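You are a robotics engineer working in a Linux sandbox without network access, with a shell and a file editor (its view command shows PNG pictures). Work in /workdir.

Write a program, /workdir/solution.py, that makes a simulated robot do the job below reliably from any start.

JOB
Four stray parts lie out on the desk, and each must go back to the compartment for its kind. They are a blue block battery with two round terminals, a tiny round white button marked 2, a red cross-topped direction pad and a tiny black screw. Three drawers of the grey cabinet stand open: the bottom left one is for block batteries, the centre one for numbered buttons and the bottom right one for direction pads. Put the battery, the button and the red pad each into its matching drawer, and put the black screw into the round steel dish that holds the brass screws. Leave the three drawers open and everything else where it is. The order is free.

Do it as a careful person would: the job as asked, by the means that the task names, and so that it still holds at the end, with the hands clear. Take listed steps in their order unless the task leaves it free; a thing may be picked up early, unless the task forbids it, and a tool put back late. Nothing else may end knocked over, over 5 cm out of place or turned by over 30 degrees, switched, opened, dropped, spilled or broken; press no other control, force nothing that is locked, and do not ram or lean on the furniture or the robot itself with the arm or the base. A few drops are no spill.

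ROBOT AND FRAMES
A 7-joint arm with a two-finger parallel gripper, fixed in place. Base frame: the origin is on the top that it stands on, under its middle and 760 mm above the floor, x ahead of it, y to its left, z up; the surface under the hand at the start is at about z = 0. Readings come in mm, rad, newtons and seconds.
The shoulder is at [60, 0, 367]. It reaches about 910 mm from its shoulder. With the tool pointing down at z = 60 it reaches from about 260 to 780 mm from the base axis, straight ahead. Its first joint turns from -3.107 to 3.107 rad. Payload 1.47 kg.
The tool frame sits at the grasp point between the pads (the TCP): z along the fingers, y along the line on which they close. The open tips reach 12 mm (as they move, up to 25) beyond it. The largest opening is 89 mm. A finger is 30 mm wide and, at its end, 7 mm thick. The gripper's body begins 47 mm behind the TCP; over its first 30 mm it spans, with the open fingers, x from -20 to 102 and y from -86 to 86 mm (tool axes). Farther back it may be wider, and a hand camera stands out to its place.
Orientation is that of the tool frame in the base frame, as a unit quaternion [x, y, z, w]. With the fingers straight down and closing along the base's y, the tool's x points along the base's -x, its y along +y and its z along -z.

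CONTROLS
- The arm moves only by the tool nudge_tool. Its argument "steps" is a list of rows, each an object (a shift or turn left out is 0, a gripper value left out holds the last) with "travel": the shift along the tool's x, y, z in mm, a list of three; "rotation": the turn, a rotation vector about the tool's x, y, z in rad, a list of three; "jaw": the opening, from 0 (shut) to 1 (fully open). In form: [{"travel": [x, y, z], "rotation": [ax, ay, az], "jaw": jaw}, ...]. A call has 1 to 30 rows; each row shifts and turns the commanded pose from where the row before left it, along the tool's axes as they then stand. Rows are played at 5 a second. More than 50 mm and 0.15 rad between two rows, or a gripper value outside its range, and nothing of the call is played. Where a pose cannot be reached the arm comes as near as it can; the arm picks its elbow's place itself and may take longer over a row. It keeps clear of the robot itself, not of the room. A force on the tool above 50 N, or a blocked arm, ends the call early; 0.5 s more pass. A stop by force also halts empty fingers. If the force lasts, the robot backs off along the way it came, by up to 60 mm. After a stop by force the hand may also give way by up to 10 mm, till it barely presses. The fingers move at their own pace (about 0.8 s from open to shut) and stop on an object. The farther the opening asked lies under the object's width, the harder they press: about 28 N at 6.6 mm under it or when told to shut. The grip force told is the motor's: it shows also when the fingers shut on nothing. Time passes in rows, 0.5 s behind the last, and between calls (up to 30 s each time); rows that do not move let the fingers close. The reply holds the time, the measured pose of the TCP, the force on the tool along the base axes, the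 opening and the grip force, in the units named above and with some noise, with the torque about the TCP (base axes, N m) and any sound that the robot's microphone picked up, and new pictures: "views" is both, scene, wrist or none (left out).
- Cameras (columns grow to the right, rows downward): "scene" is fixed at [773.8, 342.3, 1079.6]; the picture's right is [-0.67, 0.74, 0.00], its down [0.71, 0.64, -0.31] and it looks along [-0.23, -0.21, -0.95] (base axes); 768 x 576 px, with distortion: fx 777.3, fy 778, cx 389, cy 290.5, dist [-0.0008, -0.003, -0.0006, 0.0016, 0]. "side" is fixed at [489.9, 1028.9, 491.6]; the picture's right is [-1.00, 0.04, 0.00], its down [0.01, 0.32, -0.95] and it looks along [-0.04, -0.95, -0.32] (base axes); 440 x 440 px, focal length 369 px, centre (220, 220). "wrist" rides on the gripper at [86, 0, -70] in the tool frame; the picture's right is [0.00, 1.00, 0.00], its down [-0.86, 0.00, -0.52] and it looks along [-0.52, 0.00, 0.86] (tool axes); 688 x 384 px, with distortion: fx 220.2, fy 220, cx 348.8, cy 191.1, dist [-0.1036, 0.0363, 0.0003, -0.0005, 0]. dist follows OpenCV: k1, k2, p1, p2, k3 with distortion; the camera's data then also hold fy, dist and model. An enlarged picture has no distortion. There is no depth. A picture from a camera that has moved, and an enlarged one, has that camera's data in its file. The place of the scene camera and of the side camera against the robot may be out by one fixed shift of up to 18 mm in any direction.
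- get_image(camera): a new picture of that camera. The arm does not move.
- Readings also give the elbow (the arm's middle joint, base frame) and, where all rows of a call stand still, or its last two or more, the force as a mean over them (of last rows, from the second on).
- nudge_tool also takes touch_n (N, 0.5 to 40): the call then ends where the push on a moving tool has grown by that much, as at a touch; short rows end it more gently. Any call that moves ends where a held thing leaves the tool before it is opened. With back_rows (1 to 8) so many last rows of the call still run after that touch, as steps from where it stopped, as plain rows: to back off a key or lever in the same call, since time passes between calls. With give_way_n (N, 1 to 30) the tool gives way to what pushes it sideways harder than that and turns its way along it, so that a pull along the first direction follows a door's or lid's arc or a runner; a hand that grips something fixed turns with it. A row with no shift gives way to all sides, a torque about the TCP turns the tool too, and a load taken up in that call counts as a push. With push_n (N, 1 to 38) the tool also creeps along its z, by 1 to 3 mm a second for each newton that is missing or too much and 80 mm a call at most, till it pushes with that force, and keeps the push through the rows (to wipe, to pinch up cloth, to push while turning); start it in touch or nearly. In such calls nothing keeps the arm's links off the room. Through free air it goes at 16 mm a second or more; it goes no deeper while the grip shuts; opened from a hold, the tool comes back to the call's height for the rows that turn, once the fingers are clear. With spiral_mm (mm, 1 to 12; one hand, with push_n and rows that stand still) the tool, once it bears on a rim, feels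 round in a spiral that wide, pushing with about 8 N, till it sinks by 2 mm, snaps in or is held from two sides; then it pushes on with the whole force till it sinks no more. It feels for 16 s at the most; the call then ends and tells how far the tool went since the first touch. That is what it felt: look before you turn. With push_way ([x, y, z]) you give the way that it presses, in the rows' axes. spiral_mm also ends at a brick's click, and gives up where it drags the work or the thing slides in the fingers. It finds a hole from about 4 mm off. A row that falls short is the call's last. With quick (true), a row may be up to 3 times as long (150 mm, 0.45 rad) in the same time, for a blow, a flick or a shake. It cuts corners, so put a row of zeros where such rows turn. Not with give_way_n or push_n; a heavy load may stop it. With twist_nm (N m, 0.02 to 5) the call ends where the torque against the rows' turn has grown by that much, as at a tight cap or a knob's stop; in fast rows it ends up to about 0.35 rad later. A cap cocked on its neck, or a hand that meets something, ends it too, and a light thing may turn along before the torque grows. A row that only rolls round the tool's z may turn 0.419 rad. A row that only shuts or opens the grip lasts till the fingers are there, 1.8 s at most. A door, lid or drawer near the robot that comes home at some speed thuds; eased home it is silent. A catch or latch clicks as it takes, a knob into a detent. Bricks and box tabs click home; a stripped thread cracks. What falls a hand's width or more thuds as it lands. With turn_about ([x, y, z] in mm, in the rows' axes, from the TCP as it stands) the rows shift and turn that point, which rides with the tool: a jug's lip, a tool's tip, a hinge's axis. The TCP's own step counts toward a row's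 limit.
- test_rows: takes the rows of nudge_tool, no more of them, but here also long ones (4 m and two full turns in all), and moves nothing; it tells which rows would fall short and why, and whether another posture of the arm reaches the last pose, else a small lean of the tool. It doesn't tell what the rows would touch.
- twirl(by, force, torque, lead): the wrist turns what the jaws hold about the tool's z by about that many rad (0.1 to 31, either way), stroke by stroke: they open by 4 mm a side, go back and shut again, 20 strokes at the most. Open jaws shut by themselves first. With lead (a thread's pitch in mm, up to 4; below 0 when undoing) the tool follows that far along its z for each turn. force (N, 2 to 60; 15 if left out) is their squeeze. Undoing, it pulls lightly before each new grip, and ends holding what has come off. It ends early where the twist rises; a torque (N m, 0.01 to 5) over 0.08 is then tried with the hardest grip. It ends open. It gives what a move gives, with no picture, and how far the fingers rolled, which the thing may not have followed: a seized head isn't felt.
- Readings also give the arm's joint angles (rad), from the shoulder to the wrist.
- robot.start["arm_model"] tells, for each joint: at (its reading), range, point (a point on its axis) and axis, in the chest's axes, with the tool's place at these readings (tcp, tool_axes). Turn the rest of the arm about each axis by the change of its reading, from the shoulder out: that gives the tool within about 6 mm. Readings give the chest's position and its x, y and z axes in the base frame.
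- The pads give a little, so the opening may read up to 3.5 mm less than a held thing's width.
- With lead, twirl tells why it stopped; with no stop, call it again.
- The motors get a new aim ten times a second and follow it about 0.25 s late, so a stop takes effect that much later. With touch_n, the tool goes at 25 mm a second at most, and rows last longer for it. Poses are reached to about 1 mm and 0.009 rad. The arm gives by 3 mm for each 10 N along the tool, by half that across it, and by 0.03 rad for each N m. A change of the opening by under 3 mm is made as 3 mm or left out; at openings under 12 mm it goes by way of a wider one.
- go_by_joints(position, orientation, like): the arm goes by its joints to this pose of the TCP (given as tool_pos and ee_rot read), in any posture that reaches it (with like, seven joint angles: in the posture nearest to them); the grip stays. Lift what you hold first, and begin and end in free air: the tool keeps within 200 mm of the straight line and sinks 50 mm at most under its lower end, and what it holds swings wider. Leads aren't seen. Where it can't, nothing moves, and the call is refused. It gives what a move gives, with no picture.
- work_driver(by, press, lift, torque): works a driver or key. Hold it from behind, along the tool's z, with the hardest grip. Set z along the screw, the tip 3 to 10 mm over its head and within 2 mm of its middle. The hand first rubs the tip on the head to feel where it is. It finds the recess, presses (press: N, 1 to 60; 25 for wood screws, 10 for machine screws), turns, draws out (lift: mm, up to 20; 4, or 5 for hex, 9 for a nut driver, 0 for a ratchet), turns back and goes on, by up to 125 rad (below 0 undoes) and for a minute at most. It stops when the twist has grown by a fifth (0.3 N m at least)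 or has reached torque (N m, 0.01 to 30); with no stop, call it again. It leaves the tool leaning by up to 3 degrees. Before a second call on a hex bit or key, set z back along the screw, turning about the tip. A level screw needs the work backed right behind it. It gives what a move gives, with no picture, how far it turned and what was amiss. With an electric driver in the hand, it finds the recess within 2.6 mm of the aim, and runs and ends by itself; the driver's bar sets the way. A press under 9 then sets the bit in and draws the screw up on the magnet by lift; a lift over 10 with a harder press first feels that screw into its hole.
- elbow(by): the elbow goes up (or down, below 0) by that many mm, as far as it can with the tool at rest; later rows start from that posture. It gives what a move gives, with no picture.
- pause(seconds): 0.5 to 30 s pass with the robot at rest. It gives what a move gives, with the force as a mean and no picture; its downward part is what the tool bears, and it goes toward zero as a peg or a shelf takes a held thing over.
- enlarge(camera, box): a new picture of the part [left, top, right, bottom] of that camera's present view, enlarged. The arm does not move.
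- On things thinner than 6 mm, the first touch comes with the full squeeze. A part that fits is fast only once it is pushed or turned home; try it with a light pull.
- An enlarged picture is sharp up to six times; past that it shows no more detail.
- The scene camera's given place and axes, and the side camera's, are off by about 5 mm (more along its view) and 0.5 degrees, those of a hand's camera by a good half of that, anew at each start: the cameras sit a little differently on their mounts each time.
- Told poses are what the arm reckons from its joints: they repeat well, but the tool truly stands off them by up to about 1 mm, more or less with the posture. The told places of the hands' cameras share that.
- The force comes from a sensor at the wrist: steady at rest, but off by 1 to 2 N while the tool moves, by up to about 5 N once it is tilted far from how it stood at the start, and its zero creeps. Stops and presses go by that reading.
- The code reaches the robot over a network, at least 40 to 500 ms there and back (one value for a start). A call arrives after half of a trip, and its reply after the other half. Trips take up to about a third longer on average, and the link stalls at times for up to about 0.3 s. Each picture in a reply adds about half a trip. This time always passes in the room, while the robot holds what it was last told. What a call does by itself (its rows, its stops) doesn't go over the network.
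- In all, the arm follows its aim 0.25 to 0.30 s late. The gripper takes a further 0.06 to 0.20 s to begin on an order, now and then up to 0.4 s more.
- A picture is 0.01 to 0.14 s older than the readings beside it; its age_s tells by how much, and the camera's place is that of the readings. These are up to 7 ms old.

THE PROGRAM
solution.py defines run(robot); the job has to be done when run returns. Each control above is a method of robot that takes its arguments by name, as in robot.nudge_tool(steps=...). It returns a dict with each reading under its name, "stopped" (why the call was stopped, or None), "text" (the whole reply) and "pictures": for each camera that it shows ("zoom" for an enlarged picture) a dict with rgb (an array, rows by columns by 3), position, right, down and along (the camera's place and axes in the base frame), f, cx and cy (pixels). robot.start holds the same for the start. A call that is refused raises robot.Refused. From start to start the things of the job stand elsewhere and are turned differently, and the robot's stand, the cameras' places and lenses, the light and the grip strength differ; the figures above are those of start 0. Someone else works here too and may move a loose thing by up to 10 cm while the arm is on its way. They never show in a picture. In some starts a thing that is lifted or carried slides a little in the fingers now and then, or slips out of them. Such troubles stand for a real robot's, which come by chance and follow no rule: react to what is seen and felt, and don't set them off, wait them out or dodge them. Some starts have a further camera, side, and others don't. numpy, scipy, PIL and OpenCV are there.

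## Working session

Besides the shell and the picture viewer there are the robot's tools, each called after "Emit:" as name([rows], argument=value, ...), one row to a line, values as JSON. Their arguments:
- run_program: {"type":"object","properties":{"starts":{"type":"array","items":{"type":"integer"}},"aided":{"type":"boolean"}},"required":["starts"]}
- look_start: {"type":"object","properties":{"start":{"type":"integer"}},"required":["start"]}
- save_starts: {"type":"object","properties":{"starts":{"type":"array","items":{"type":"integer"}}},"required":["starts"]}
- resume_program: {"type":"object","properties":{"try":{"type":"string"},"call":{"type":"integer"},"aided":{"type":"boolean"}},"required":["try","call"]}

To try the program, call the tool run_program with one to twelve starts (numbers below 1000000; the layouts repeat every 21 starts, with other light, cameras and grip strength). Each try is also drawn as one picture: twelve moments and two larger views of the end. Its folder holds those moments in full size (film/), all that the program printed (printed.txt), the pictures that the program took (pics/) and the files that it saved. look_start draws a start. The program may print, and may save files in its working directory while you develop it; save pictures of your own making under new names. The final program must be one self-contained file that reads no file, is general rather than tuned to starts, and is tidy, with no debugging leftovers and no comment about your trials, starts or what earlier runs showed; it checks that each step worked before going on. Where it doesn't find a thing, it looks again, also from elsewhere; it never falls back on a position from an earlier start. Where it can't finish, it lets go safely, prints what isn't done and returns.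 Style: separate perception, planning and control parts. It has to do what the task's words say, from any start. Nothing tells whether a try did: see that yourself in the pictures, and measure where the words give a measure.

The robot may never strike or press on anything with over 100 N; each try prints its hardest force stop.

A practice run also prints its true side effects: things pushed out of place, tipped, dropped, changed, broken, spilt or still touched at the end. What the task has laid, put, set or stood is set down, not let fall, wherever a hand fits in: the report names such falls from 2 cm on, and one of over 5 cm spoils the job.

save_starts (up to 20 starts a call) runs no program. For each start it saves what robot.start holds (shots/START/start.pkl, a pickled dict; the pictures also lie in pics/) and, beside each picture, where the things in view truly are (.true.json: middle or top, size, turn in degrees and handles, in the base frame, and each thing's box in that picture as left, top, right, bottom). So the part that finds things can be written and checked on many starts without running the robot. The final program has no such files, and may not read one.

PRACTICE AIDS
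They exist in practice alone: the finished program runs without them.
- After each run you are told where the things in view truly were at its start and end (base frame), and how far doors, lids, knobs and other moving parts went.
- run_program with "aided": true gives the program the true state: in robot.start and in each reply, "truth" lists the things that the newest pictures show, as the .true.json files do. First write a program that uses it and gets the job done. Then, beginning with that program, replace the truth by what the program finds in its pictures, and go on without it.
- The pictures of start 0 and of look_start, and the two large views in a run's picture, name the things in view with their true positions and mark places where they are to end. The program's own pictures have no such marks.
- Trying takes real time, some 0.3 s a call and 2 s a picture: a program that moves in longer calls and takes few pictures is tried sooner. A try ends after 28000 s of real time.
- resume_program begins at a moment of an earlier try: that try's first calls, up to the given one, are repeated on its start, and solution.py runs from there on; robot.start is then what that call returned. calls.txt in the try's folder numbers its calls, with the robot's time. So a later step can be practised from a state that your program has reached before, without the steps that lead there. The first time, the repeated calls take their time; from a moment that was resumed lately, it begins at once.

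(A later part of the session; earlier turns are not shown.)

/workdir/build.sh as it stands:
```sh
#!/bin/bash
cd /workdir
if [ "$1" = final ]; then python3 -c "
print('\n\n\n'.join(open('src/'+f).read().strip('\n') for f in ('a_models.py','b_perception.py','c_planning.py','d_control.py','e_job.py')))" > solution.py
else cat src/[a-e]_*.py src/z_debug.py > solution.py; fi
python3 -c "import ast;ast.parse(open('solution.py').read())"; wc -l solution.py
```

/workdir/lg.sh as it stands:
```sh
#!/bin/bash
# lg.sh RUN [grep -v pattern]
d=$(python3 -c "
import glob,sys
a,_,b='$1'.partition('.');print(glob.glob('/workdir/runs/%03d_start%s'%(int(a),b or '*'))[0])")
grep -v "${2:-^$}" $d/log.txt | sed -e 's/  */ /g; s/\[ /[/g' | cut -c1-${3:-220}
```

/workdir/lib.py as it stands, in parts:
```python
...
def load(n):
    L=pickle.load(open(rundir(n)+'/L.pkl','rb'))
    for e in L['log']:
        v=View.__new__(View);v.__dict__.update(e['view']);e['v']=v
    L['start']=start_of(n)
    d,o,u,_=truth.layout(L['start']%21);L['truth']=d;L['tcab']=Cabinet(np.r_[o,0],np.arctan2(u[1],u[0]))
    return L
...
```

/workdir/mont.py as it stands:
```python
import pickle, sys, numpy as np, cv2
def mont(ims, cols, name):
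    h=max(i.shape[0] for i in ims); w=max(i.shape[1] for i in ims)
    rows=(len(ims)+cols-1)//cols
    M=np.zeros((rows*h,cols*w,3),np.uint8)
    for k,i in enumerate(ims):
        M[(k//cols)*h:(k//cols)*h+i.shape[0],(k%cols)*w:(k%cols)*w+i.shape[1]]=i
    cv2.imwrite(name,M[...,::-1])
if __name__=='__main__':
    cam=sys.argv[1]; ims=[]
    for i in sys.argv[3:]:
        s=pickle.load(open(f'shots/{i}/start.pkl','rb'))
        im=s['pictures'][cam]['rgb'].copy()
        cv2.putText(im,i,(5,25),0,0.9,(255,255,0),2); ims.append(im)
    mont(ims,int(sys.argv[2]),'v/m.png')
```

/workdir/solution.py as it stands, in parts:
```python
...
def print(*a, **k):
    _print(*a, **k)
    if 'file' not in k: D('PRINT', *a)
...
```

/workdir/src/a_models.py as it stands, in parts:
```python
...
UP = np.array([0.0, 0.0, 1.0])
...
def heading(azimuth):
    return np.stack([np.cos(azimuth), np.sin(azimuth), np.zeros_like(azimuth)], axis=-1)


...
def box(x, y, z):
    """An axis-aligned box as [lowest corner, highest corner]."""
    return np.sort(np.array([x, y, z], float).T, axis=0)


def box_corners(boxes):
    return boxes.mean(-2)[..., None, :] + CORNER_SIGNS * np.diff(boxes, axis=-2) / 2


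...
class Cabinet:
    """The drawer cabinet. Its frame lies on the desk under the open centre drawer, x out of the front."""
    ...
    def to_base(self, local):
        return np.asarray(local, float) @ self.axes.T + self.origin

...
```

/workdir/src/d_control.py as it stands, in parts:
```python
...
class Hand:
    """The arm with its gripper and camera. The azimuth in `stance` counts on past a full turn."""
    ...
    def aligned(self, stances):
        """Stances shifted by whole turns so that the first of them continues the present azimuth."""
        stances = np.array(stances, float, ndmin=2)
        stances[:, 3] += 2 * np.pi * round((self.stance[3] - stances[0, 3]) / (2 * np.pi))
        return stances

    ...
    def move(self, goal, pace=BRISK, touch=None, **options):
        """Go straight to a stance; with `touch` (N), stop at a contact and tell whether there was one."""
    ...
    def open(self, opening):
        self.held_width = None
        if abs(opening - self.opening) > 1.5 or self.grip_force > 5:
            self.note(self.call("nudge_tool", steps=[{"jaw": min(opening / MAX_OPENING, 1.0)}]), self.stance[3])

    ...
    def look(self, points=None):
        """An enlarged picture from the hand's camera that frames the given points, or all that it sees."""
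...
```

View /workdir/v/m.png

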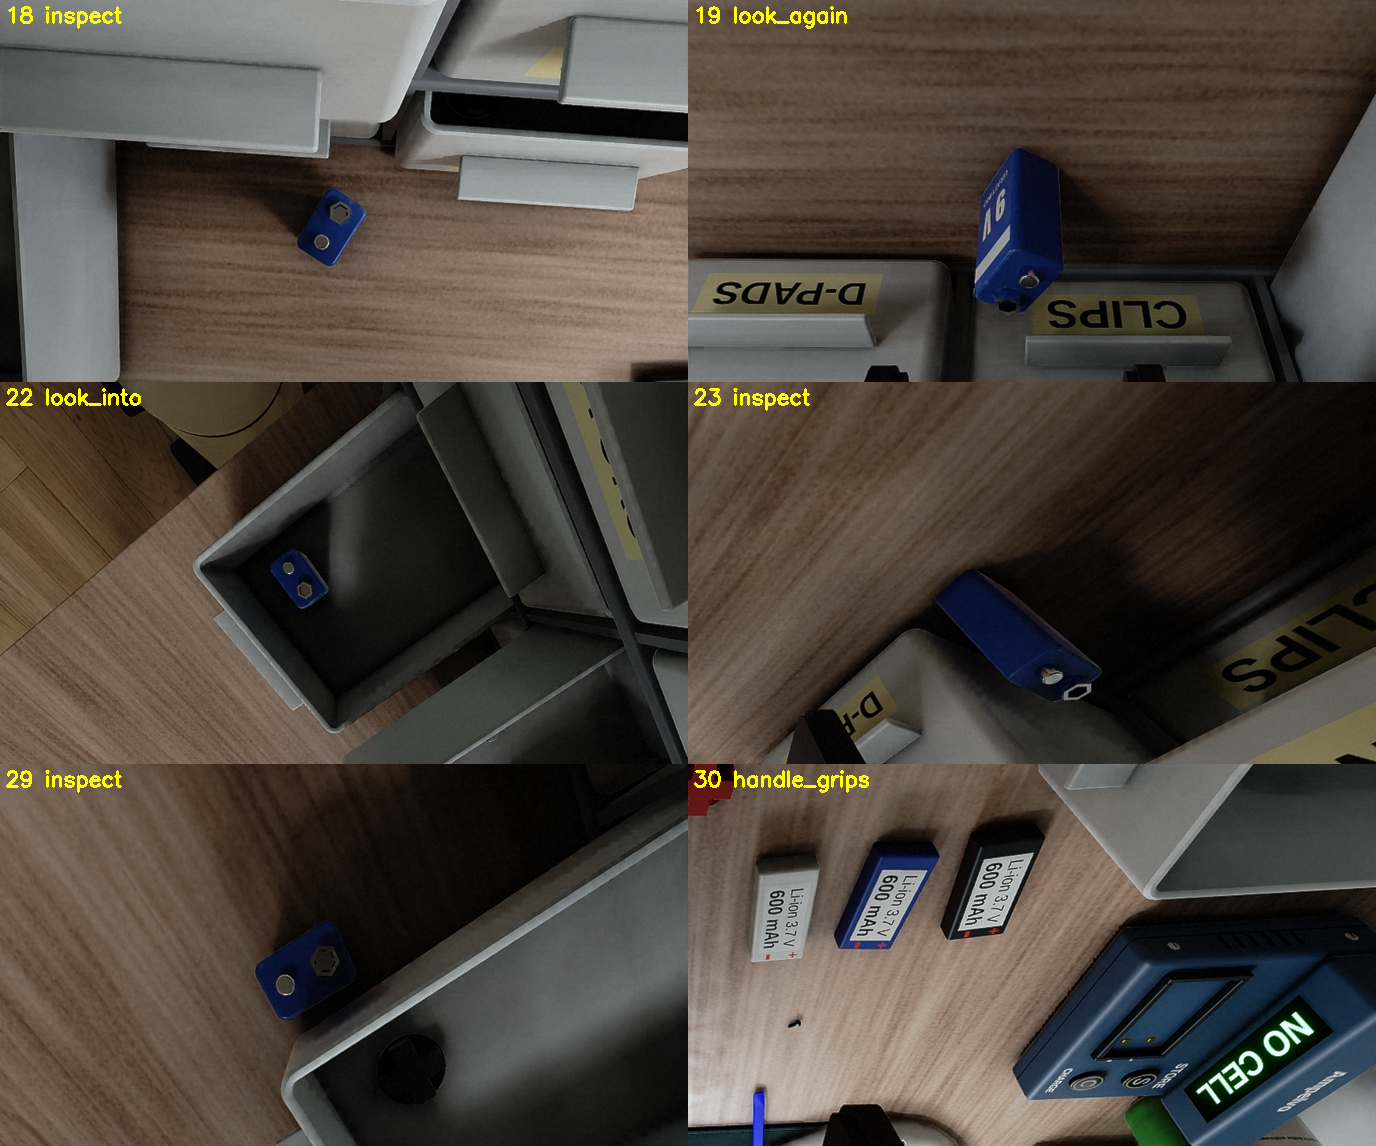

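```bash
cd /workdir && ls runs/030_start60; for d in runs/0[12][0-9]_* runs/030*; do [ -f $d/log.txt ] && grep -B1 -A3 "left the tool" $d/log.txt | sed 's/ q \[.*\]//; s/  */ /g' | grep '^ #' | awk -v d=$d '{for(i=1;i<=NF;i++) if($i=="w") printf "%s%s ", $(i+1), (/left the/?"*":"")} END{if(NR) print d}'; done; grep -n "" runs/030_start60/calls.txt | sed -n '110,118p' | cut -c1-400
```

```text
L.pkl
calls.txt
film
film.png
log.txt
pics
printed.txt
solution.py
26.4 0.0* 0.0 88.7 23.9 0.0* 0.0 88.7 runs/011_start2
3.6 0.0* 0.0 88.7 runs/012_start11
24.0 0.0* 0.0 88.8 runs/012_start13
17.6 0.0* 0.0 88.7 3.6 0.0* 0.0 88.7 runs/018_start0
24.0 0.0* 88.8 88.8 runs/018_start13
4.0 0.0* 0.0 88.4 3.6 0.0* 0.0 88.8 runs/018_start18
22.0 0.0* 0.0 88.8 runs/019_start18
9.6 0.0* 0.0 88.8 runs/020_start18
26.2 0.0* 88.5 88.5 runs/020_start21
9.8 0.0* 0.0 88.9 23.0 0.0* 0.0 88.9 runs/021_start5
17.7 0.0* 88.4 88.4 runs/022_start58
26.4 0.0* 0.0 88.8 24.4 0.0* 0.0 88.8 runs/022_start7
3.6 0.0* 0.0 88.8 runs/022_start9
17.6 0.0* 88.8 88.8 runs/023_start15
30.4 0.0* 0.0 88.4 3.6 0.0* 0.0 88.9 3.6 0.0* 0.0 88.9 runs/023_start34
9.6 0.0* 88.8 88.8 runs/025_start42
26.5 0.0* 0.0 88.8 9.5 0.0* 88.8 88.8 runs/028_start49
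17.6 0.0* 0.0 0.0 9.7 0.0* 0.0 88.9 9.7 0.0* 88.9 88.9 12.8 0.0* 88.9 88.9 runs/028_start51
9.5 0.0* 0.0 88.7 9.5 0.0* 0.0 88.7 23.9 0.0* 0.0 88.7 23.6 0.0* 0.0 88.7 runs/029_start0
9.7 0.0* 88.3 88.3 runs/030_start100
9.7 0.0* 88.7 88.7 runs/030_start56
17.6 0.0* 88.9 88.9 runs/030_start57
27.9 17.7* 17.7 88.3 3.6 0.0* 0.0 88.7 runs/030_start60
110:110 277.3 s nudge_tool
111:111 279.6 s nudge_tool
112:112 280.9 s nudge_tool
113:113 282.8 s nudge_tool
114:114 285.3 s nudge_tool
115:115 287.0 s nudge_tool
116:116 288.3 s test_rows
117:117 292.4 s nudge_tool
118:118 295.5 s go_by_joints
```

```bash
cd /workdir && ./lg.sh 30.60 'xxx' 330 | sed -n '/PRINT pad: put away/,$p' | sed 's/ q \[.*\]//' | grep -v "test_rows" | head -120
```

```text
PRINT pad: put away
 #680 nudge 18 [477.6 196.1 154.8] w 88.7 F [-0.1 0.3 -0.4] 
LOOK 87 inspect_dish f 386 eye [398. 208. 236.] [-50. 0. 8.]
 measure_dish [0.78, [282.3 180.2 24. ]] 0.1s
 brass_area 82.50 0.0s
 #683 nudge 13 [200.8 287.8 121.4] w 88.7 F [-0.4 0.8 -0.3] 
LOOK 88 inspect f 648 eye [120. 329. 191.] [-70. -1. 0.]
 find_parts [Part(screw [395.7 -95.3] yaw 3 h 4 q 1.00)] 0.1s
 plan_transfer [Rel(b19 o0 w 4 gtilt 0 gcost 0 at [403. 209. 24.] [-189. -0. -0.] drop 7 h 7 sink 3 cost 6), Route([[201, 288, 121], [128, 323, 102], [128, 323, 90]]), Route([[128, 323, 25], [128, 323, 57], [403, 209, 97], [403, 209, 47]])] 8.8s
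 #686 nudge 1 [201.2 287.6 121.5] w 20.3 F [-0.3 0.7 -0.3] 
 #687 nudge 17 [127.3 323. 102.1] w 20.3 F [0. 0.8 -0.4] 
 #688 nudge 3 [127.6 323.9 89.4] w 20.3 F [-0.2 0.5 -0.3] 
LOOK 89 look_again f 1301 eye [64. 260. 159.] [3. -0. 0.]
 find_parts [Part(screw [397.8 -93.6] yaw 3 h 4 q 1.00)] 0.1s
 look_again Part(screw [397.8 -93.6] yaw 3 h 4 q 1.00) 0.2s
 #690 nudge 10 4.0 [126.8 321.7 31.4] w 20.3 F [-0.2 0.6 -0.1] 
 #691 nudge 10 2.5 [127.2 322.5 25.9] w 20.3 F [-0.3 0.5 0.1] stopped in row 9: the force on the tool changed by as much as was asked; the commanded pos 
 #692 nudge 6 [127.2 322.5 25.8] w 20.3 F [-1.6 0.7 5.4] 
 #693 nudge 1 [126.8 322.2 25. ] w 3.6 F [-0.9 0.4 4.3] 
 #694 nudge 5 [127.8 322.8 55.1] w 3.6 F [-0.4 0.5 -0.7] 
 #695 nudge 22 [360. 226.9 89.9] w 0.0 F [-0.3 0.4 -0.3] stopped in row 17: the held thing left the tool; the commanded pose is now the measured on 
PRINT screw: the part slipped out of the fingers
 #696 nudge 8 [360.5 226.6 170.5] w 0.0 F [-0.4 0.4 -0.1] 
 #697 nudge 1 [360.7 226.9 170.1] w 88.7 F [-0.4 0.2 -0.5] 
 #699 nudge 7 [477. 196.5 154.3] w 88.7 F [-0.2 0.3 -0.2] 
LOOK 90 retake f 384 eye [397. 208. 235.] [-50. 1. 8.]
 newcomer_area 0.00 0.1s
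 #702 nudge 4 [473.2 201.5 149.3] w 88.7 F [0.1 0.7 -0.2] 
LOOK 91 inspect_dish f 376 eye [395. 209. 233.] [-51. -3. 10.]
 measure_dish [0.77, [282.8 180.7 24. ]] 0.1s
 brass_area 75.75 0.0s
 #705 nudge 7 [405.7 210. 240.6] w 88.7 F [0.2 0. -0.3] 
LOOK 92 look_over f 396 eye [343. 222. 335.] [-56. -2. 19.]
 find_dishes [[0.72, [283.7 182.3 24. ]]] 0.5s
 #708 nudge 6 [456.3 171.8 255.5] w 88.7 F [0. -0.2 0.1] 
LOOK 93 look_over f 474 eye [389. 177. 347.] [-46. 0. 17.]
 find_dishes [[0.77, [284.8 182.6 24. ]]] 0.5s
 #711 nudge 22 [364.9 196.4 255.7] w 88.7 F [-0.5 0.6 0.1] 
 #712 nudge 22 [293.2 313.6 256.4] w 88.7 F [-0.8 0.3 -0.6] 
 #713 nudge 5 [337.1 370.6 256.9] w 88.7 F [-0.6 0. -0.8] 
LOOK 94 look_over f 411 eye [384. 311. 341.] [125. 28. 22.]
 find_dishes [[0.66, [280.5 189.5 24. ]]] 0.5s
 #716 nudge 13 [327.9 127.3 390. ] w 88.7 F [-0.4 0.2 -0.1] 
 #717 go_by 0 [327.2 128.8 389.5] w 88.7 F [0.1 0.2 0. ] 
 straighten None 0.7s
 #719 nudge 20 [139.1 199.7 236.1] w 88.7 F [-0.5 0.2 -0.2] 
LOOK 95 look_over f 324 eye [175. 161. 336.] [94. 0. 24.]
 find_parts [Part(battery [644.5 53.8] yaw 145 h 45 q 1.00)] 0.1s
 find_dishes [[0.68, [283.6 187.1 24. ]]] 0.4s
 #722 nudge 17 [194.9 454.5 242.2] w 88.7 F [-0.1 0.2 -0.1] 
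LOOK 96 look_over f 378 eye [151. 407. 336.] [38. 19. 25.]
 find_parts [Part(screw [460.9 -221.7] yaw 66 h 4 q 0.32)] 0.3s
 find_dishes [[0.60, [284.7 168.8 24. ]]] 0.5s
 #725 nudge 8 [76.4 428.2 176. ] w 88.7 F [0.1 0.5 -0.1] 
 #726 nudge 7 [17.3 412.6 109.7] w 88.7 F [0.1 0.4 -0.1] 
LOOK 97 inspect f 961 eye [-19. 361. 204.] [14. -0. 19.]
LOOK 98 inspect f 270 eye [-19. 361. 205.] [14. -0. 19.]
 #730 nudge 25 [413. -26.4 235.3] w 88.7 F [-0.1 -0.1 0.2] 
LOOK 99 look_over f 328 eye [381. -70. 335.] [15. -0. 25.]
 find_parts [Part(screw [642.3 63.4] yaw 14 h 4 q 0.26)] 0.1s
 #733 nudge 11 [325.5 128.8 389.4] w 88.7 F [-0.4 0.7 -0.3] 
 #734 go_by 0 [326.9 128.9 389.2] w 88.7 F [-0.4 0.5 -0.6] 
 straighten None 0.7s
 #736 nudge 14 [213.5 106. 93.9] w 88.7 F [-0.3 0.4 -0.2] 
LOOK 100 inspect f 611 eye [224. 11. 154.] [55. 0. -5.]
LOOK 101 inspect f 300 eye [224. 11. 155.] [55. 0. -5.]
 #740 nudge 10 [187.1 -21. 241.2] w 88.7 F [-0.5 0.5 -0.6] 
LOOK 102 look_over f 415 eye [183. -86. 335.] [46. -0. 18.]
 #743 nudge 28 [193.2 -3.3 149.2] w 88.7 F [-0.1 0.1 -0.1] 
LOOK 103 survey f 465 eye [301. -7. 176.] [135. -0. -24.]
 find_parts [Part(battery [641.8 51.4] yaw 134 h 45 q 1.00)] 0.1s
 #746 nudge 22 [86.4 229.5 201. ] w 88.7 F [-0.5 0.5 -0.6] 
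 #747 nudge 23 [330. 727.6 252.5] w 88.7 F [-0.1 0.8 -0.2] 
 #748 nudge 5 [356. 664.6 251. ] w 88.7 F [-0.2 0.4 0. ] 
LOOK 104 look_over f 332 eye [282. 640. 334.] [5. 23. 17.]
 #751 nudge 9 [175.4 668. 228.8] w 88.7 F [0. 0.4 0. ] 
LOOK 105 look_over f 317 eye [135. 631. 329.] [4. 1. 25.]
 find_parts [Part(screw [130.2 -81.7] yaw 41 h 4 q 0.32), Part(screw [354.7 -574.4] yaw 153 h 4 q 0.28), Part(screw [364. -534.9] yaw 51 h 4 q 0.25)] 1.6s
 find_dishes [[0.52, [244. -605.4 24. ]]] 0.5s
 #754 nudge 25 [165.9 547.3 188.9] w 88.7 F [-0.3 0.7 -0.2] 
 #755 nudge 24 [287.2 400.4 148.5] w 88.7 F [-0.7 0.6 -1. ] 
 #756 nudge 4 [305. 407.2 119. ] w 88.7 F [-0.4 0.7 -0.4] 
LOOK 106 inspect f 701 eye [277. 477. 203.] [-147. -29. 18.]
LOOK 107 inspect f 296 eye [277. 477. 203.] [-147. -29. 18.]
 #760 nudge 24 [316.5 268.7 254.8] w 88.7 F [-0.4 0.2 -0.7] 
 #761 nudge 24 [327.9 128.4 390.3] w 88.7 F [-0.4 0.6 -0.3] 
 #762 go_by 0 [326.9 129.1 390. ] w 88.7 F [-0.2 0.6 -0.4] 
 straighten None 1.3s
 #764 nudge 30 [5.3 656.6 147.5] w 88.7 F [0.2 0.3 -0.4] 
LOOK 108 inspect f 907 eye [-35. 714. 237.] [-96. 1. 15.]
LOOK 109 inspect f 384 eye [-35. 714. 237.] [-96. 1. 15.]
 find_parts [Part(screw [377.1 -577. ] yaw 1 h 4 q 0.25)] 0.6s
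 #768 nudge 4 [6.5 609. 141.9] w 88.7 F [-0.3 0.2 -0.3] 
LOOK 110 inspect f 876 eye [-34. 665. 231.] [-97. -0. 15.]
 find_parts [Part(screw [359.1 -572. ] yaw 8 h 4 q 0.28), Part(screw [348.9 -573.7] yaw 176 h 4 q 0.26)] 0.4s
LOOK 111 inspect f 364 eye [-34. 666. 232.] [-97. -0. 15.]
 find_parts [Part(screw [349.1 -573.7] yaw 173 h 4 q 0.28)] 0.4s
 #772 nudge 15 [27.9 296.3 230. ] w 88.7 F [0. 0. -0.4] 
LOOK 112 look_over f 319 eye [-2. 338. 331.] [-97. -0. 26.]
 find_parts [Part(screw [543.5 -142.7] yaw 144 h 4 q 0.63)] 0.6s
 #775 nudge 11 [60.4 196.6 123. ] w 88.7 F [0.1 0.1 -0.1] 
LOOK 113 inspect f 737 eye [-9. 255. 191.] [-83. 0. -1.]
LOOK 114 inspect f 205 eye [-9. 255. 191.] [-83. 0. -1.]
 find_parts [Part(screw [571.1 -54. ] yaw 135 h 4 q 0.39), Part(screw [563.6 -46.1] yaw 135 h 4 q 0.29)] 0.2s
 #779 nudge 13 [304.7 262.3 241.8] w 88.7 F [-0.3 0.4 -0.2] 
LOOK 115 look_over f 332 eye [254. 292. 339.] [-81. -5. 22.]
 find_dishes [[0.74, [282.9 182. 24. ]]] 0.5s
 #782 nudge 11 [328.6 38.9 232.4] w 88.7 F [-0.1 0.1 0. ] 
LOOK 116 look_over f 353 eye [275. 63. 330.] [-66. -0. 22.]
 find_parts [Part(screw [325. 181.7] yaw 76 h 4 q 0.28)] 0.2s
 find_dishes [[0.65, [281.8 182.3 24. ]]] 0.5s
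 #785 nudge 10 [451.3 149. 124.8] w 88.7 F [0. 0.4 0.1] 
LOOK 117 inspect f 650 eye [366. 185. 192.] [-66. -0. -1.]
LOOK 118 inspect f 226 eye [366. 184. 192.] [-66. -0. -1.]
 #789 nudge 13 [589.9 67.6 233.4] w 88.7 F [0. 0.1 -0.1] 
LOOK 119 look_over f 380 eye [527. 59. 328.] [-32. 1. 20.]
 find_parts [Part(screw [332.8 190.9] yaw 138 h 4 q 0.27)] 0.3s
 find_dishes [[0.69, [285.4 182.8 24. ]]] 0.5s
 #792 nudge 10 [454.9 184.8 120. ] w 88.7 F [-0.1 0.3 -0.1] 
LOOK 120 inspect f 613 eye [366. 166. 190.] [-31. -1. 0.]
```

```bash
cd /workdir && python3 lib.py 30.60 87 90 92 118 116 93; cat runs/030_start60/printed.txt | tail -30
```

```text
battery: it cannot be carried straight from where it lies
battery: the part slipped out of the fingers
battery: it cannot be carried straight from where it lies
battery: the arm did not get where it was sent
battery: it cannot be carried straight from where it lies
drawer: the fingers closed to 0.0 mm instead of 65 mm
battery: no clear way leads to a drawer's handle
battery: it cannot be carried straight from where it lies
battery: no clear way leads to a drawer's handle
battery: it cannot be carried straight from where it lies
battery: no clear way leads to a drawer's handle
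battery: it cannot be carried straight from where it lies
battery: no clear way leads to a drawer's handle
battery: it cannot be carried straight from where it lies
battery: no clear way leads to a drawer's handle
battery: it cannot be carried straight from where it lies
battery: no clear way leads to a drawer's handle
button: put away
pad: put away
screw: the part slipped out of the fingers
screw: it was not found
screw: it was not found
screw: it was not found
screw: it was not found
screw: it was not found
screw: it was not found
screw: it was not found
not done: battery, screw
cpu 631
```

View /workdir/v/m.png

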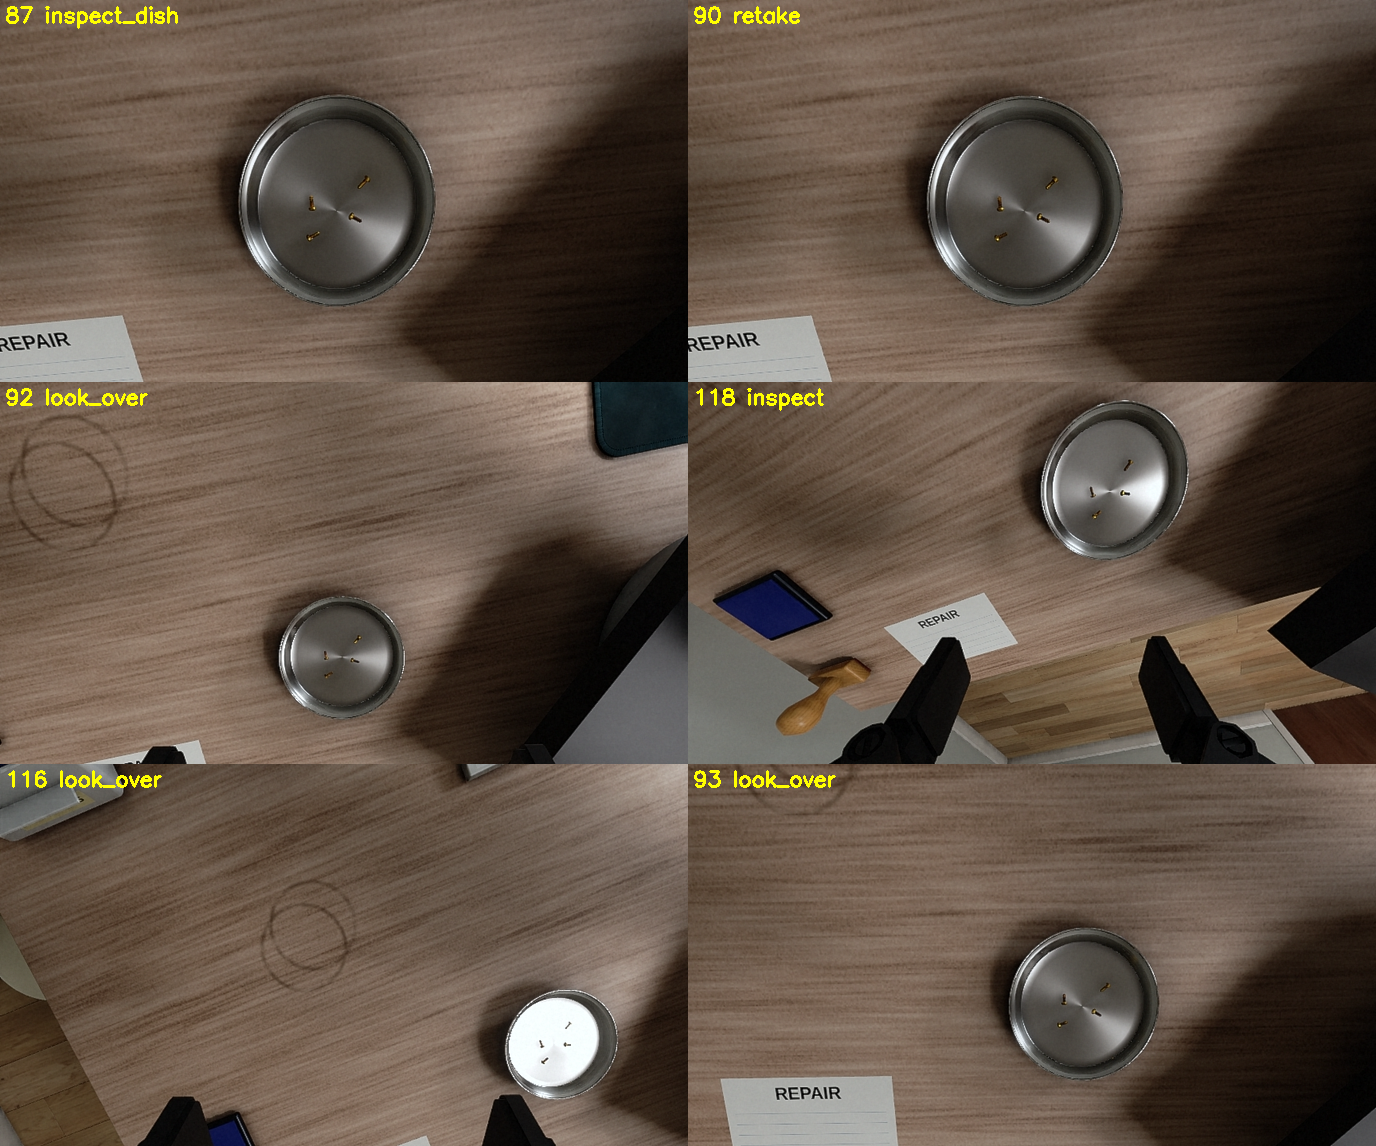

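View /workdir/runs/030_start60/film.png

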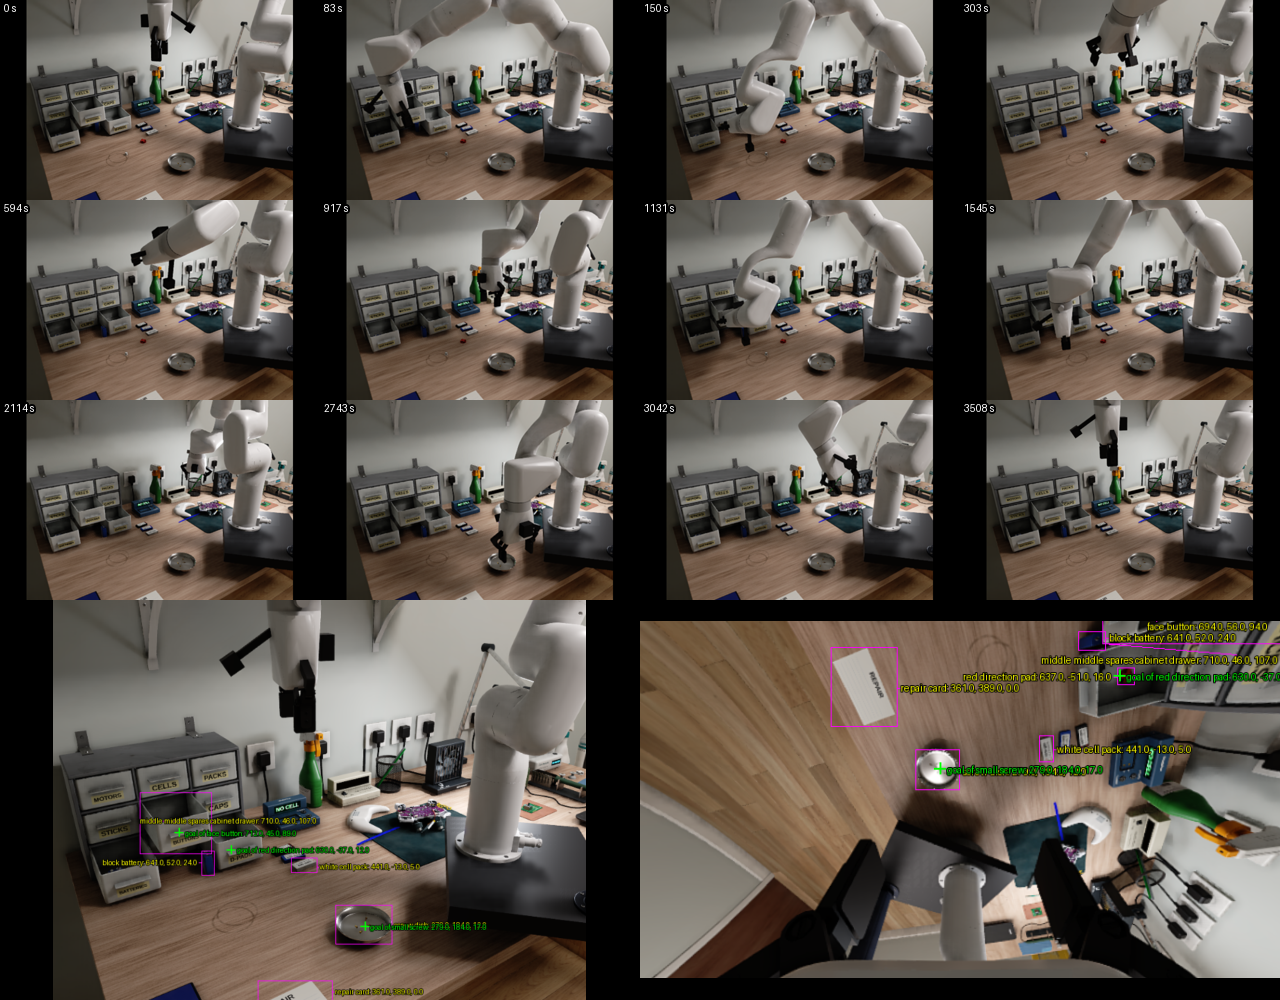

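```bash
cd /workdir && cat resume.sh; cat > probe_tail.py <<'EOF'

def run(robot):
    import pickle
    robot.start.setdefault("arm_model", pickle.load(open('/workdir/shots/13/start.pkl','rb'))["arm_model"])
    if "wrist" not in robot.start.get("pictures", {}):
        robot.start["pictures"] = robot.get_image(camera="wrist")["pictures"]
    hand = Hand(robot)
    c = np.array([282.0, 182.0, 0.0])
    out = []
    for az in (0.0, 0.9, 1.8, -0.9):
        for tilt in (0.0,):
            # tool x points away from the dish: the camera looks at it from outside
            pos = c + 95 * heading(az) + 75 * UP
            goal = hand.aligned(np.r_[pos, az + np.pi, 0.0, 0.0])[0]
            try:
                hand.move(np.r_[hand.stance[:2], 130, hand.stance[3:]])
                hand.move(np.r_[goal[:2], 130, goal[3:]])
                hand.move(goal)
            except Trouble as t:
                print(t); continue
            r = robot.get_image(camera="wrist")
            print(az, [(t["name"], t.get("middle") or t.get("top")) for t in r.get("truth", []) if "screw" in t["name"]])
            v = hand.look(box_corners(box((-60, 60), (-60, 60), (0, 25))) + c)
            out.append(v.rgb)
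    cv2.imwrite("low.png", np.vstack(out)[..., ::-1])
EOF
cat src/a_models.py src/b_perception.py src/c_planning.py src/d_control.py probe_tail.py > solution.py; sed -n '697,700p' runs/030_start60/calls.txt
```

```text
#!/bin/bash
# usage: resume.sh START "['screw']"
./build.sh
cat >> solution.py <<P
_spy_init = Spy.__init__
def spy_init(s, r):
    _spy_init(s, r); s.start = pickle.load(open('/workdir/shots/$1/start.pkl', 'rb'))
Spy.__init__ = spy_init
_init2 = Job.__init__
def init2(self, robot):
    _init2(self, robot); self.hand.note(robot.r.start, 0.0); self.left = $2
Job.__init__ = init2
P
697 1709.6 s nudge_tool
698 1710.7 s test_rows
699 1712.8 s nudge_tool
700 1713.0 s enlarge
```

Emit:
resume_program(try="runs/030_start60", call=697, aided=true)

```text
start 60: the program ran to its end; ended at 1744 s after 19 calls; force stops 0; side effects: spare battery was dropped, not set down; block battery was let fall 6 cm into its place; picture: runs/031_start60/film.png
truly, at the start (base frame, mm): block battery middle [689.0, 17.0, 24.0], turned -74.0 degrees; face button middle [498.0, 161.0, 5.0], turned 136.0 degrees; middle middle spares cabinet drawer inside top [712.0, 45.0, 89.0], turned -135.0 degrees; red direction pad middle [460.0, 61.0, 4.0], turned 39.0 degrees; bottom right spares cabinet drawer inside top [630.0, -37.0, 12.0], turned -135.0 degrees; screw dish middle [279.0, 184.0, 12.0], turned -56.0 degrees; white cell pack middle [441.0, -13.0, 5.0], turned -132.0 degrees; blue cell pack middle [473.0, -40.0, 5.0], turned -140.0 degrees
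truly, at the end (base frame, mm): block battery middle [641.0, 52.0, 24.0], turned -48.0 degrees; red direction pad middle [637.0, -51.0, 16.0], turned -152.0 degrees; screw dish middle [279.0, 184.0, 12.0], turned -56.0 degrees; brass screw middle [291.0, 189.0, 16.0], turned -2.0 degrees; brass screw middle [277.0, 165.0, 16.0], turned 128.0 degrees; brass screw middle [268.0, 180.0, 16.0], turned -122.0 degrees; brass screw middle [280.0, 202.0, 16.0], turned -72.0 degrees; white cell pack middle [441.0, -13.0, 5.0], turned -132.0 degrees; repair card middle [361.0, 389.0, 0.0], turned -135.0 degrees; blue cell pack middle [473.0, -40.0, 5.0], turned -140.0 degrees; black cell pack middle [506.0, -67.0, 5.0], turned -129.0 degrees; open ink pad middle [530.0, 417.0, 6.0], turned -135.0 degrees; blue pry tool middle [291.0, -191.0, 4.0], turned -128.0 degrees; bottom right spares cabinet drawer middle [629.0, -36.0, 30.0], slid to 119.8 (shut 0.0, open 125.0); rubber stamp middle [474.0, 502.0, 39.0], turned -135.0 degrees; middle middle spares cabinet drawer middle [710.0, 46.0, 107.0], slid to 120.3 (shut 0.0, open 125.0)
truly, parts that move: top right spares cabinet drawer slides from 0 (shut) to 125 (open) mm: 0 at the start, 0 to 0 on the way, 0 at the end; middle middle spares cabinet drawer slides from 0 (shut) to 125 (open) mm: 120 at the start, 9.9 to 122.2 on the way, 120.3 at the end; bottom right spares cabinet drawer slides from 0 (shut) to 125 (open) mm: 120 at the start, 11.1 to 120 on the way, 119.8 at the end; middle right spares cabinet drawer slides from 0 (shut) to 125 (open) mm: 0 at the start, 0 to 0 on the way, 0 at the end; charge key slides from 0 (shut) to 2 (open) mm: -0 at the start, -0 to -0 on the way, -0 at the end; isopropyl alcohol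 spray trigger turns from 0 (shut) to 20 (open) degrees: -0 at the start, -0 to -0 on the way, -0 at the end; top middle spares cabinet drawer slides from 0 (shut) to 125 (open) mm: 0 at the start, 0 to 0 on the way, 0 at the end; bottom left spares cabinet drawer slides from 0 (shut) to 125 (open) mm: 120 at the start, 120 to 120 on the way, 120 at the end
0.0 [('screw dish', None), ('brass screw', None), ('brass screw', None), ('brass screw', None), ('brass screw', None)]
0.9 [('screw dish', None), ('brass screw', None), ('brass screw', None), ('brass screw', None), ('brass screw', None)]
1.8 [('screw dish', None), ('brass screw', None), ('brass screw', None), ('brass screw', None), ('brass screw', None)]
the arm did not get where it was sent
```

View /workdir/runs/031_start60/low.png

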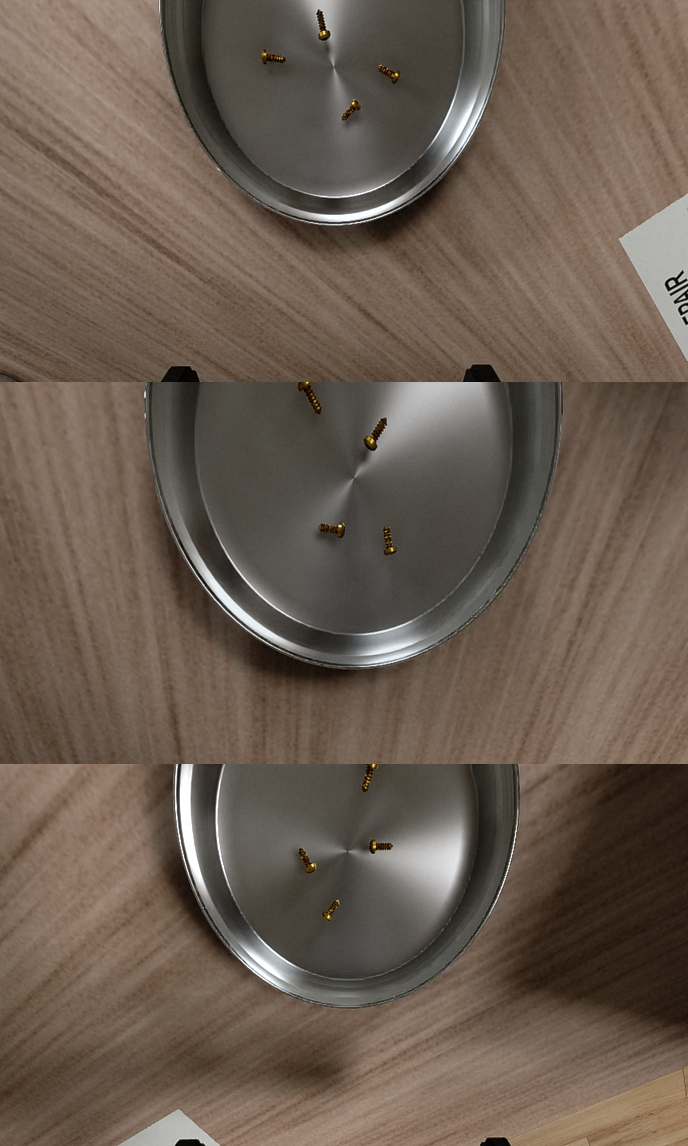

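```bash
cd /workdir && ./build.sh; python3 -c "
from lib import *
L=load('30.60');cab=Cabinet(*L['log'][89]['cab'])
for p in [(128,323,0),(300,250,0),(360,227,0),(403,209,0)]: print(p,cab.to_base(p))
"
```

```text
2177 solution.py
(128, 323, 0) [395.73 -94.7    0.  ]
(300, 250, 0) [325.93  78.62   0.  ]
(360, 227, 0) [299.83 137.34   0.  ]
(403, 209, 0) [282.21 180.49   0.  ]
```

```bash
cd /workdir && sed -i 's/for az in (0.0, 0.9, 1.8, -0.9)/for az in (-1.2, -0.3, 0.8)/; s/pos = c + 95 \* heading(az) + 75 \* UP/pos = c + 115 * heading(az) + 55 * UP/; s/az + np.pi, 0.0, 0.0/az, 0.0, 0.0/' probe_tail.py && sed -i 's/(t\["name"\], t.get("middle") or t.get("top"))/t/; s/if "screw" in t\["name"\]/if "small screw" in t["name"]/' probe_tail.py && cat src/a_models.py src/b_perception.py src/c_planning.py src/d_control.py probe_tail.py > solution.py
```

```text
(no output)
```

Emit:
resume_program(try="runs/030_start60", call=697, aided=true)

```text
start 60: the program ran to its end; ended at 1731 s after 16 calls; force stops 0; side effects: spare battery was dropped, not set down; block battery was let fall 6 cm into its place; picture: runs/032_start60/film.png
truly, at the start (base frame, mm): block battery middle [689.0, 17.0, 24.0], turned -74.0 degrees; face button middle [498.0, 161.0, 5.0], turned 136.0 degrees; middle middle spares cabinet drawer inside top [712.0, 45.0, 89.0], turned -135.0 degrees; red direction pad middle [460.0, 61.0, 4.0], turned 39.0 degrees; bottom right spares cabinet drawer inside top [630.0, -37.0, 12.0], turned -135.0 degrees; screw dish middle [279.0, 184.0, 12.0], turned -56.0 degrees; white cell pack middle [441.0, -13.0, 5.0], turned -132.0 degrees; blue cell pack middle [473.0, -40.0, 5.0], turned -140.0 degrees
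truly, at the end (base frame, mm): block battery middle [641.0, 52.0, 24.0], turned -48.0 degrees; screw dish middle [279.0, 184.0, 12.0], turned -56.0 degrees; brass screw middle [280.0, 202.0, 16.0], turned -72.0 degrees; brass screw middle [291.0, 189.0, 16.0], turned -2.0 degrees; brass screw middle [268.0, 180.0, 16.0], turned -122.0 degrees; repair card middle [361.0, 389.0, 0.0], turned -135.0 degrees; brass screw middle [277.0, 165.0, 16.0], turned 128.0 degrees; open ink pad middle [530.0, 417.0, 6.0], turned -135.0 degrees; rubber stamp middle [474.0, 502.0, 39.0], turned -135.0 degrees; white cell pack middle [441.0, -13.0, 5.0], turned -132.0 degrees; blue cell pack middle [473.0, -40.0, 5.0], turned -140.0 degrees; black cell pack middle [506.0, -67.0, 5.0], turned -129.0 degrees; bottom right spares cabinet drawer middle [629.0, -36.0, 30.0], slid to 119.8 (shut 0.0, open 125.0); middle middle spares cabinet drawer middle [710.0, 46.0, 107.0], slid to 120.3 (shut 0.0, open 125.0); block battery middle [781.0, 171.0, 36.0], turned -135.0 degrees
truly, parts that move: bottom right spares cabinet drawer slides from 0 (shut) to 125 (open) mm: 119.8 at the start, 119.8 to 119.8 on the way, 119.8 at the end; middle middle spares cabinet drawer slides from 0 (shut) to 125 (open) mm: 120.3 at the start, 120.3 to 120.3 on the way, 120.3 at the end; charge key slides from 0 (shut) to 2 (open) mm: -0 at the start, -0 to -0 on the way, -0 at the end; store key slides from 0 (shut) to 2 (open) mm: -0 at the start, -0 to -0 on the way, -0 at the end; inner thumbstick turns from 0 (shut) to 22 (open) degrees: 0 at the start, 0 to 0 on the way, 0 at the end
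-1.2 []
-0.3 []
0.8 []
```

View /workdir/runs/032_start60/low.png

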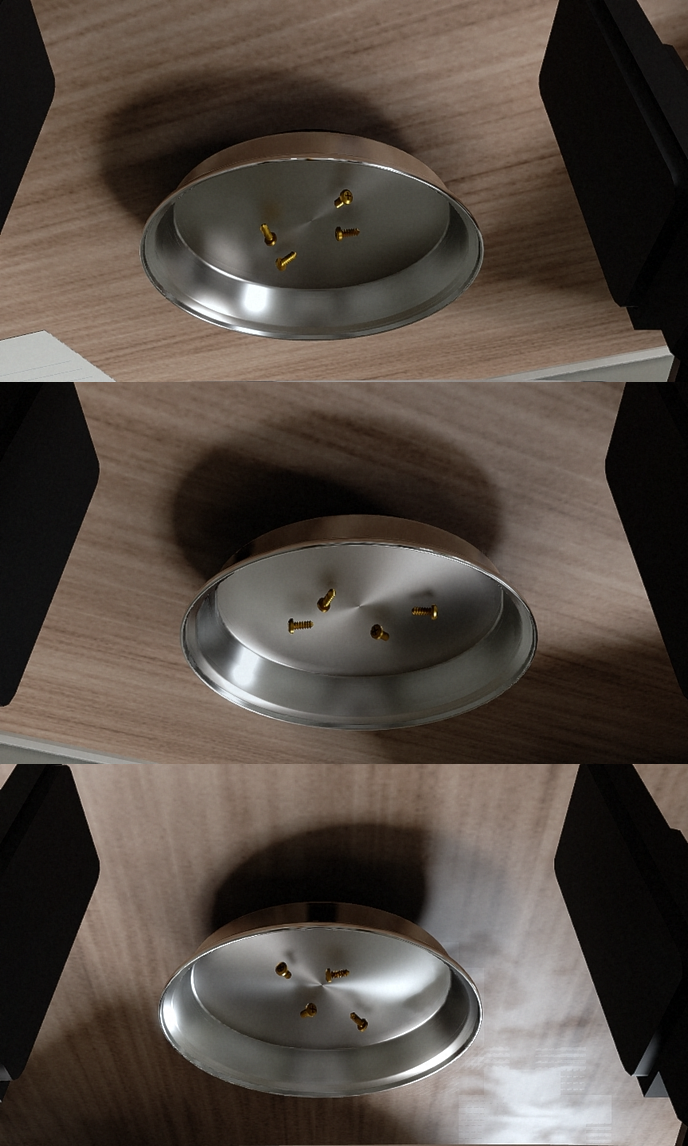

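```bash
cd /workdir && for r in 12.11 18.0 18.18 22.9 23.34; do echo == $r; ./lg.sh $r 'xxx' 200 | sed 's/ q \[.*\]//' | grep -A30 "w 3.6 .*$" | grep -E "left the tool|Part\(screw|screw:|Cab" | head -9; ./lg.sh $r 'xxx' 200 | grep fit_cabinet | tail -1; done
cat > probe_tail.py <<'EOF'

def run(robot):
    if "wrist" not in robot.start.get("pictures", {}):
        robot.start["pictures"] = robot.get_image(camera="wrist")["pictures"]
    hand = Hand(robot)
    out = []
    def tell(tag):
        for cam in ("scene", "side", "wrist"):
            try: r = robot.get_image(camera=cam)
            except Exception as e: continue
            print(tag, cam, [t for t in r.get("truth", []) if "small screw" in t["name"]])
        out.append(r["pictures"]["wrist"]["rgb"])
    tell("here")
    for pos, az in (((330, 60, 60), -0.9), ((300, 20, 60), 0.0), ((330, 290, 60), 0.6), ((230, 330, 60), 1.2)):
        goal = hand.aligned(np.r_[pos, az, 0.0, 0.0])[0]
        try:
            hand.move(np.r_[hand.stance[:2], 130, hand.stance[3:]])
            hand.move(np.r_[goal[:2], 130, goal[3:]])
            hand.move(goal)
        except Trouble as t:
            print(t); continue
        tell(pos)
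    cv2.imwrite("low.png", np.vstack(out)[..., ::-1])
EOF
cat src/a_models.py src/b_perception.py src/c_planning.py src/d_control.py probe_tail.py > solution.py
```

```text
== 12.11
PRINT screw: the dish has been moved
 find_parts [Part(screw [9.3 -429.7] yaw 100 h 4 q 1.00)] 0.0s
 find_parts [Part(screw [10.1 -428. ] yaw 100 h 4 q 1.00)] 0.1s
PRINT screw: the dish has been moved
 find_parts [Part(screw [8.7 -426.9] yaw 105 h 4 q 1.00)] 0.1s
 find_parts [Part(screw [7.5 -427.3] yaw 106 h 4 q 1.00)] 0.1s
PRINT screw: the fingers closed to 0.0 mm instead of 4 mm
 #232 nudge 13 [294.6 330.5 59. ] w 0.0 F [0.3 -0.2 0.3] stopped in row 9: the held thing left the tool; the commanded pose is now the measured one 
PRINT screw: the part slipped out of the fingers
 fit_cabinet [Cab([148.2 -747.4] 45.05), 0.74] 0.4s
== 18.0
 #267 nudge 10 [167. 321.7 28.2] w 0.0 F [-0.5 0.3 -0.9] stopped in row 4: the held thing left the tool; the commanded pose is now the measured one 
PRINT screw: the part slipped out of the fingers
 find_parts [Part(screw [458.1 -9. ] yaw 48 h 4 q 0.77)] 0.1s
 find_parts [Part(screw [458.2 -8.3] yaw 48 h 4 q 0.99)] 0.1s
 find_parts [Part(screw [458.2 -9.7] yaw 46 h 4 q 1.00)] 0.0s
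 look_again Part(screw [458.2 -9.7] yaw 46 h 4 q 1.00) 0.1s
PRINT screw: put away
 fit_cabinet [Cab([781.7 115. ] 134.77), 0.78] 0.3s
== 18.18
 #591 nudge 12 [399.1 209.1 98. ] w 0.0 F [-0.1 1.7 0.3] stopped in row 12: the held thing left the tool; the commanded pose is now the measured on 
PRINT screw: the part slipped out of the fingers
PRINT screw: put away
 fit_cabinet [Cab([714.1 43.9] 135.16), 0.83] 0.4s
== 22.9
 #181 nudge 23 [226.8 301.2 76.3] w 0.0 F [0. 0.2 0.2] stopped in row 12: the held thing left the tool; the commanded pose is now the measured on 
PRINT screw: the part slipped out of the fingers
 find_parts [Part(screw [287.4 -54. ] yaw 140 h 4 q 1.00), Part(screw [330.7 79.4] yaw 153 h 4 q 0.68), Part(screw [368.6 81.8] yaw 5 h 4 q 0.43), Part(screw [354.8 71.4] yaw 117 h 4 q 0.40)] 0.1s
 find_parts [Part(screw [287.8 -51.7] yaw 138 h 4 q 1.00)] 0.0s
PRINT screw: put away
 fit_cabinet [Cab([746.3 79. ] 135.00), 0.77] 0.3s
== 23.34
 #226 nudge 6 [124.1 311.4 49.1] w 0.0 F [0.1 -0.3 0.4] stopped in row 3: the held thing left the tool; the commanded pose is now the measured one 
PRINT screw: the part slipped out of the fingers
 find_parts [Part(screw [392.1 -96. ] yaw 13 h 4 q 1.00), Part(screw [566.2 4.5] yaw 52 h 4 q 0.62), Part(screw [299.2 79.2] yaw 171 h 4 q 0.37), Part(screw [437.1 -39.6] yaw 49 h 4 q 0.31)] 0.3s
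 find_parts [Part(screw [393. -96.] yaw 12 h 4 q 1.00)] 0.0s
 find_parts [Part(screw [396. -96.4] yaw 11 h 4 q 1.00)] 0.1s
 look_again Part(screw [396. -96.4] yaw 11 h 4 q 1.00) 0.2s
 #254 nudge 24 [252.4 304.7 82.2] w 0.0 F [-0.2 0.2 0.8] stopped in row 18: the held thing left the tool; the commanded pose is now the measured on 
PRINT screw: the part slipped out of the fingers
 find_parts [Part(screw [308.6 -2.8] yaw 165 h 4 q 0.84), Part(screw [285.7 73.5] yaw 124 h 4 q 0.77), Part(screw [314.3 47.6] yaw 138 h 4 q 0.66), Part(screw [296. 51.2] yaw 63 h 4 q 0.54)] 0.2s
 fit_cabinet [Cab([712.6 42.3] 134.75), 0.81] 0.5s
```

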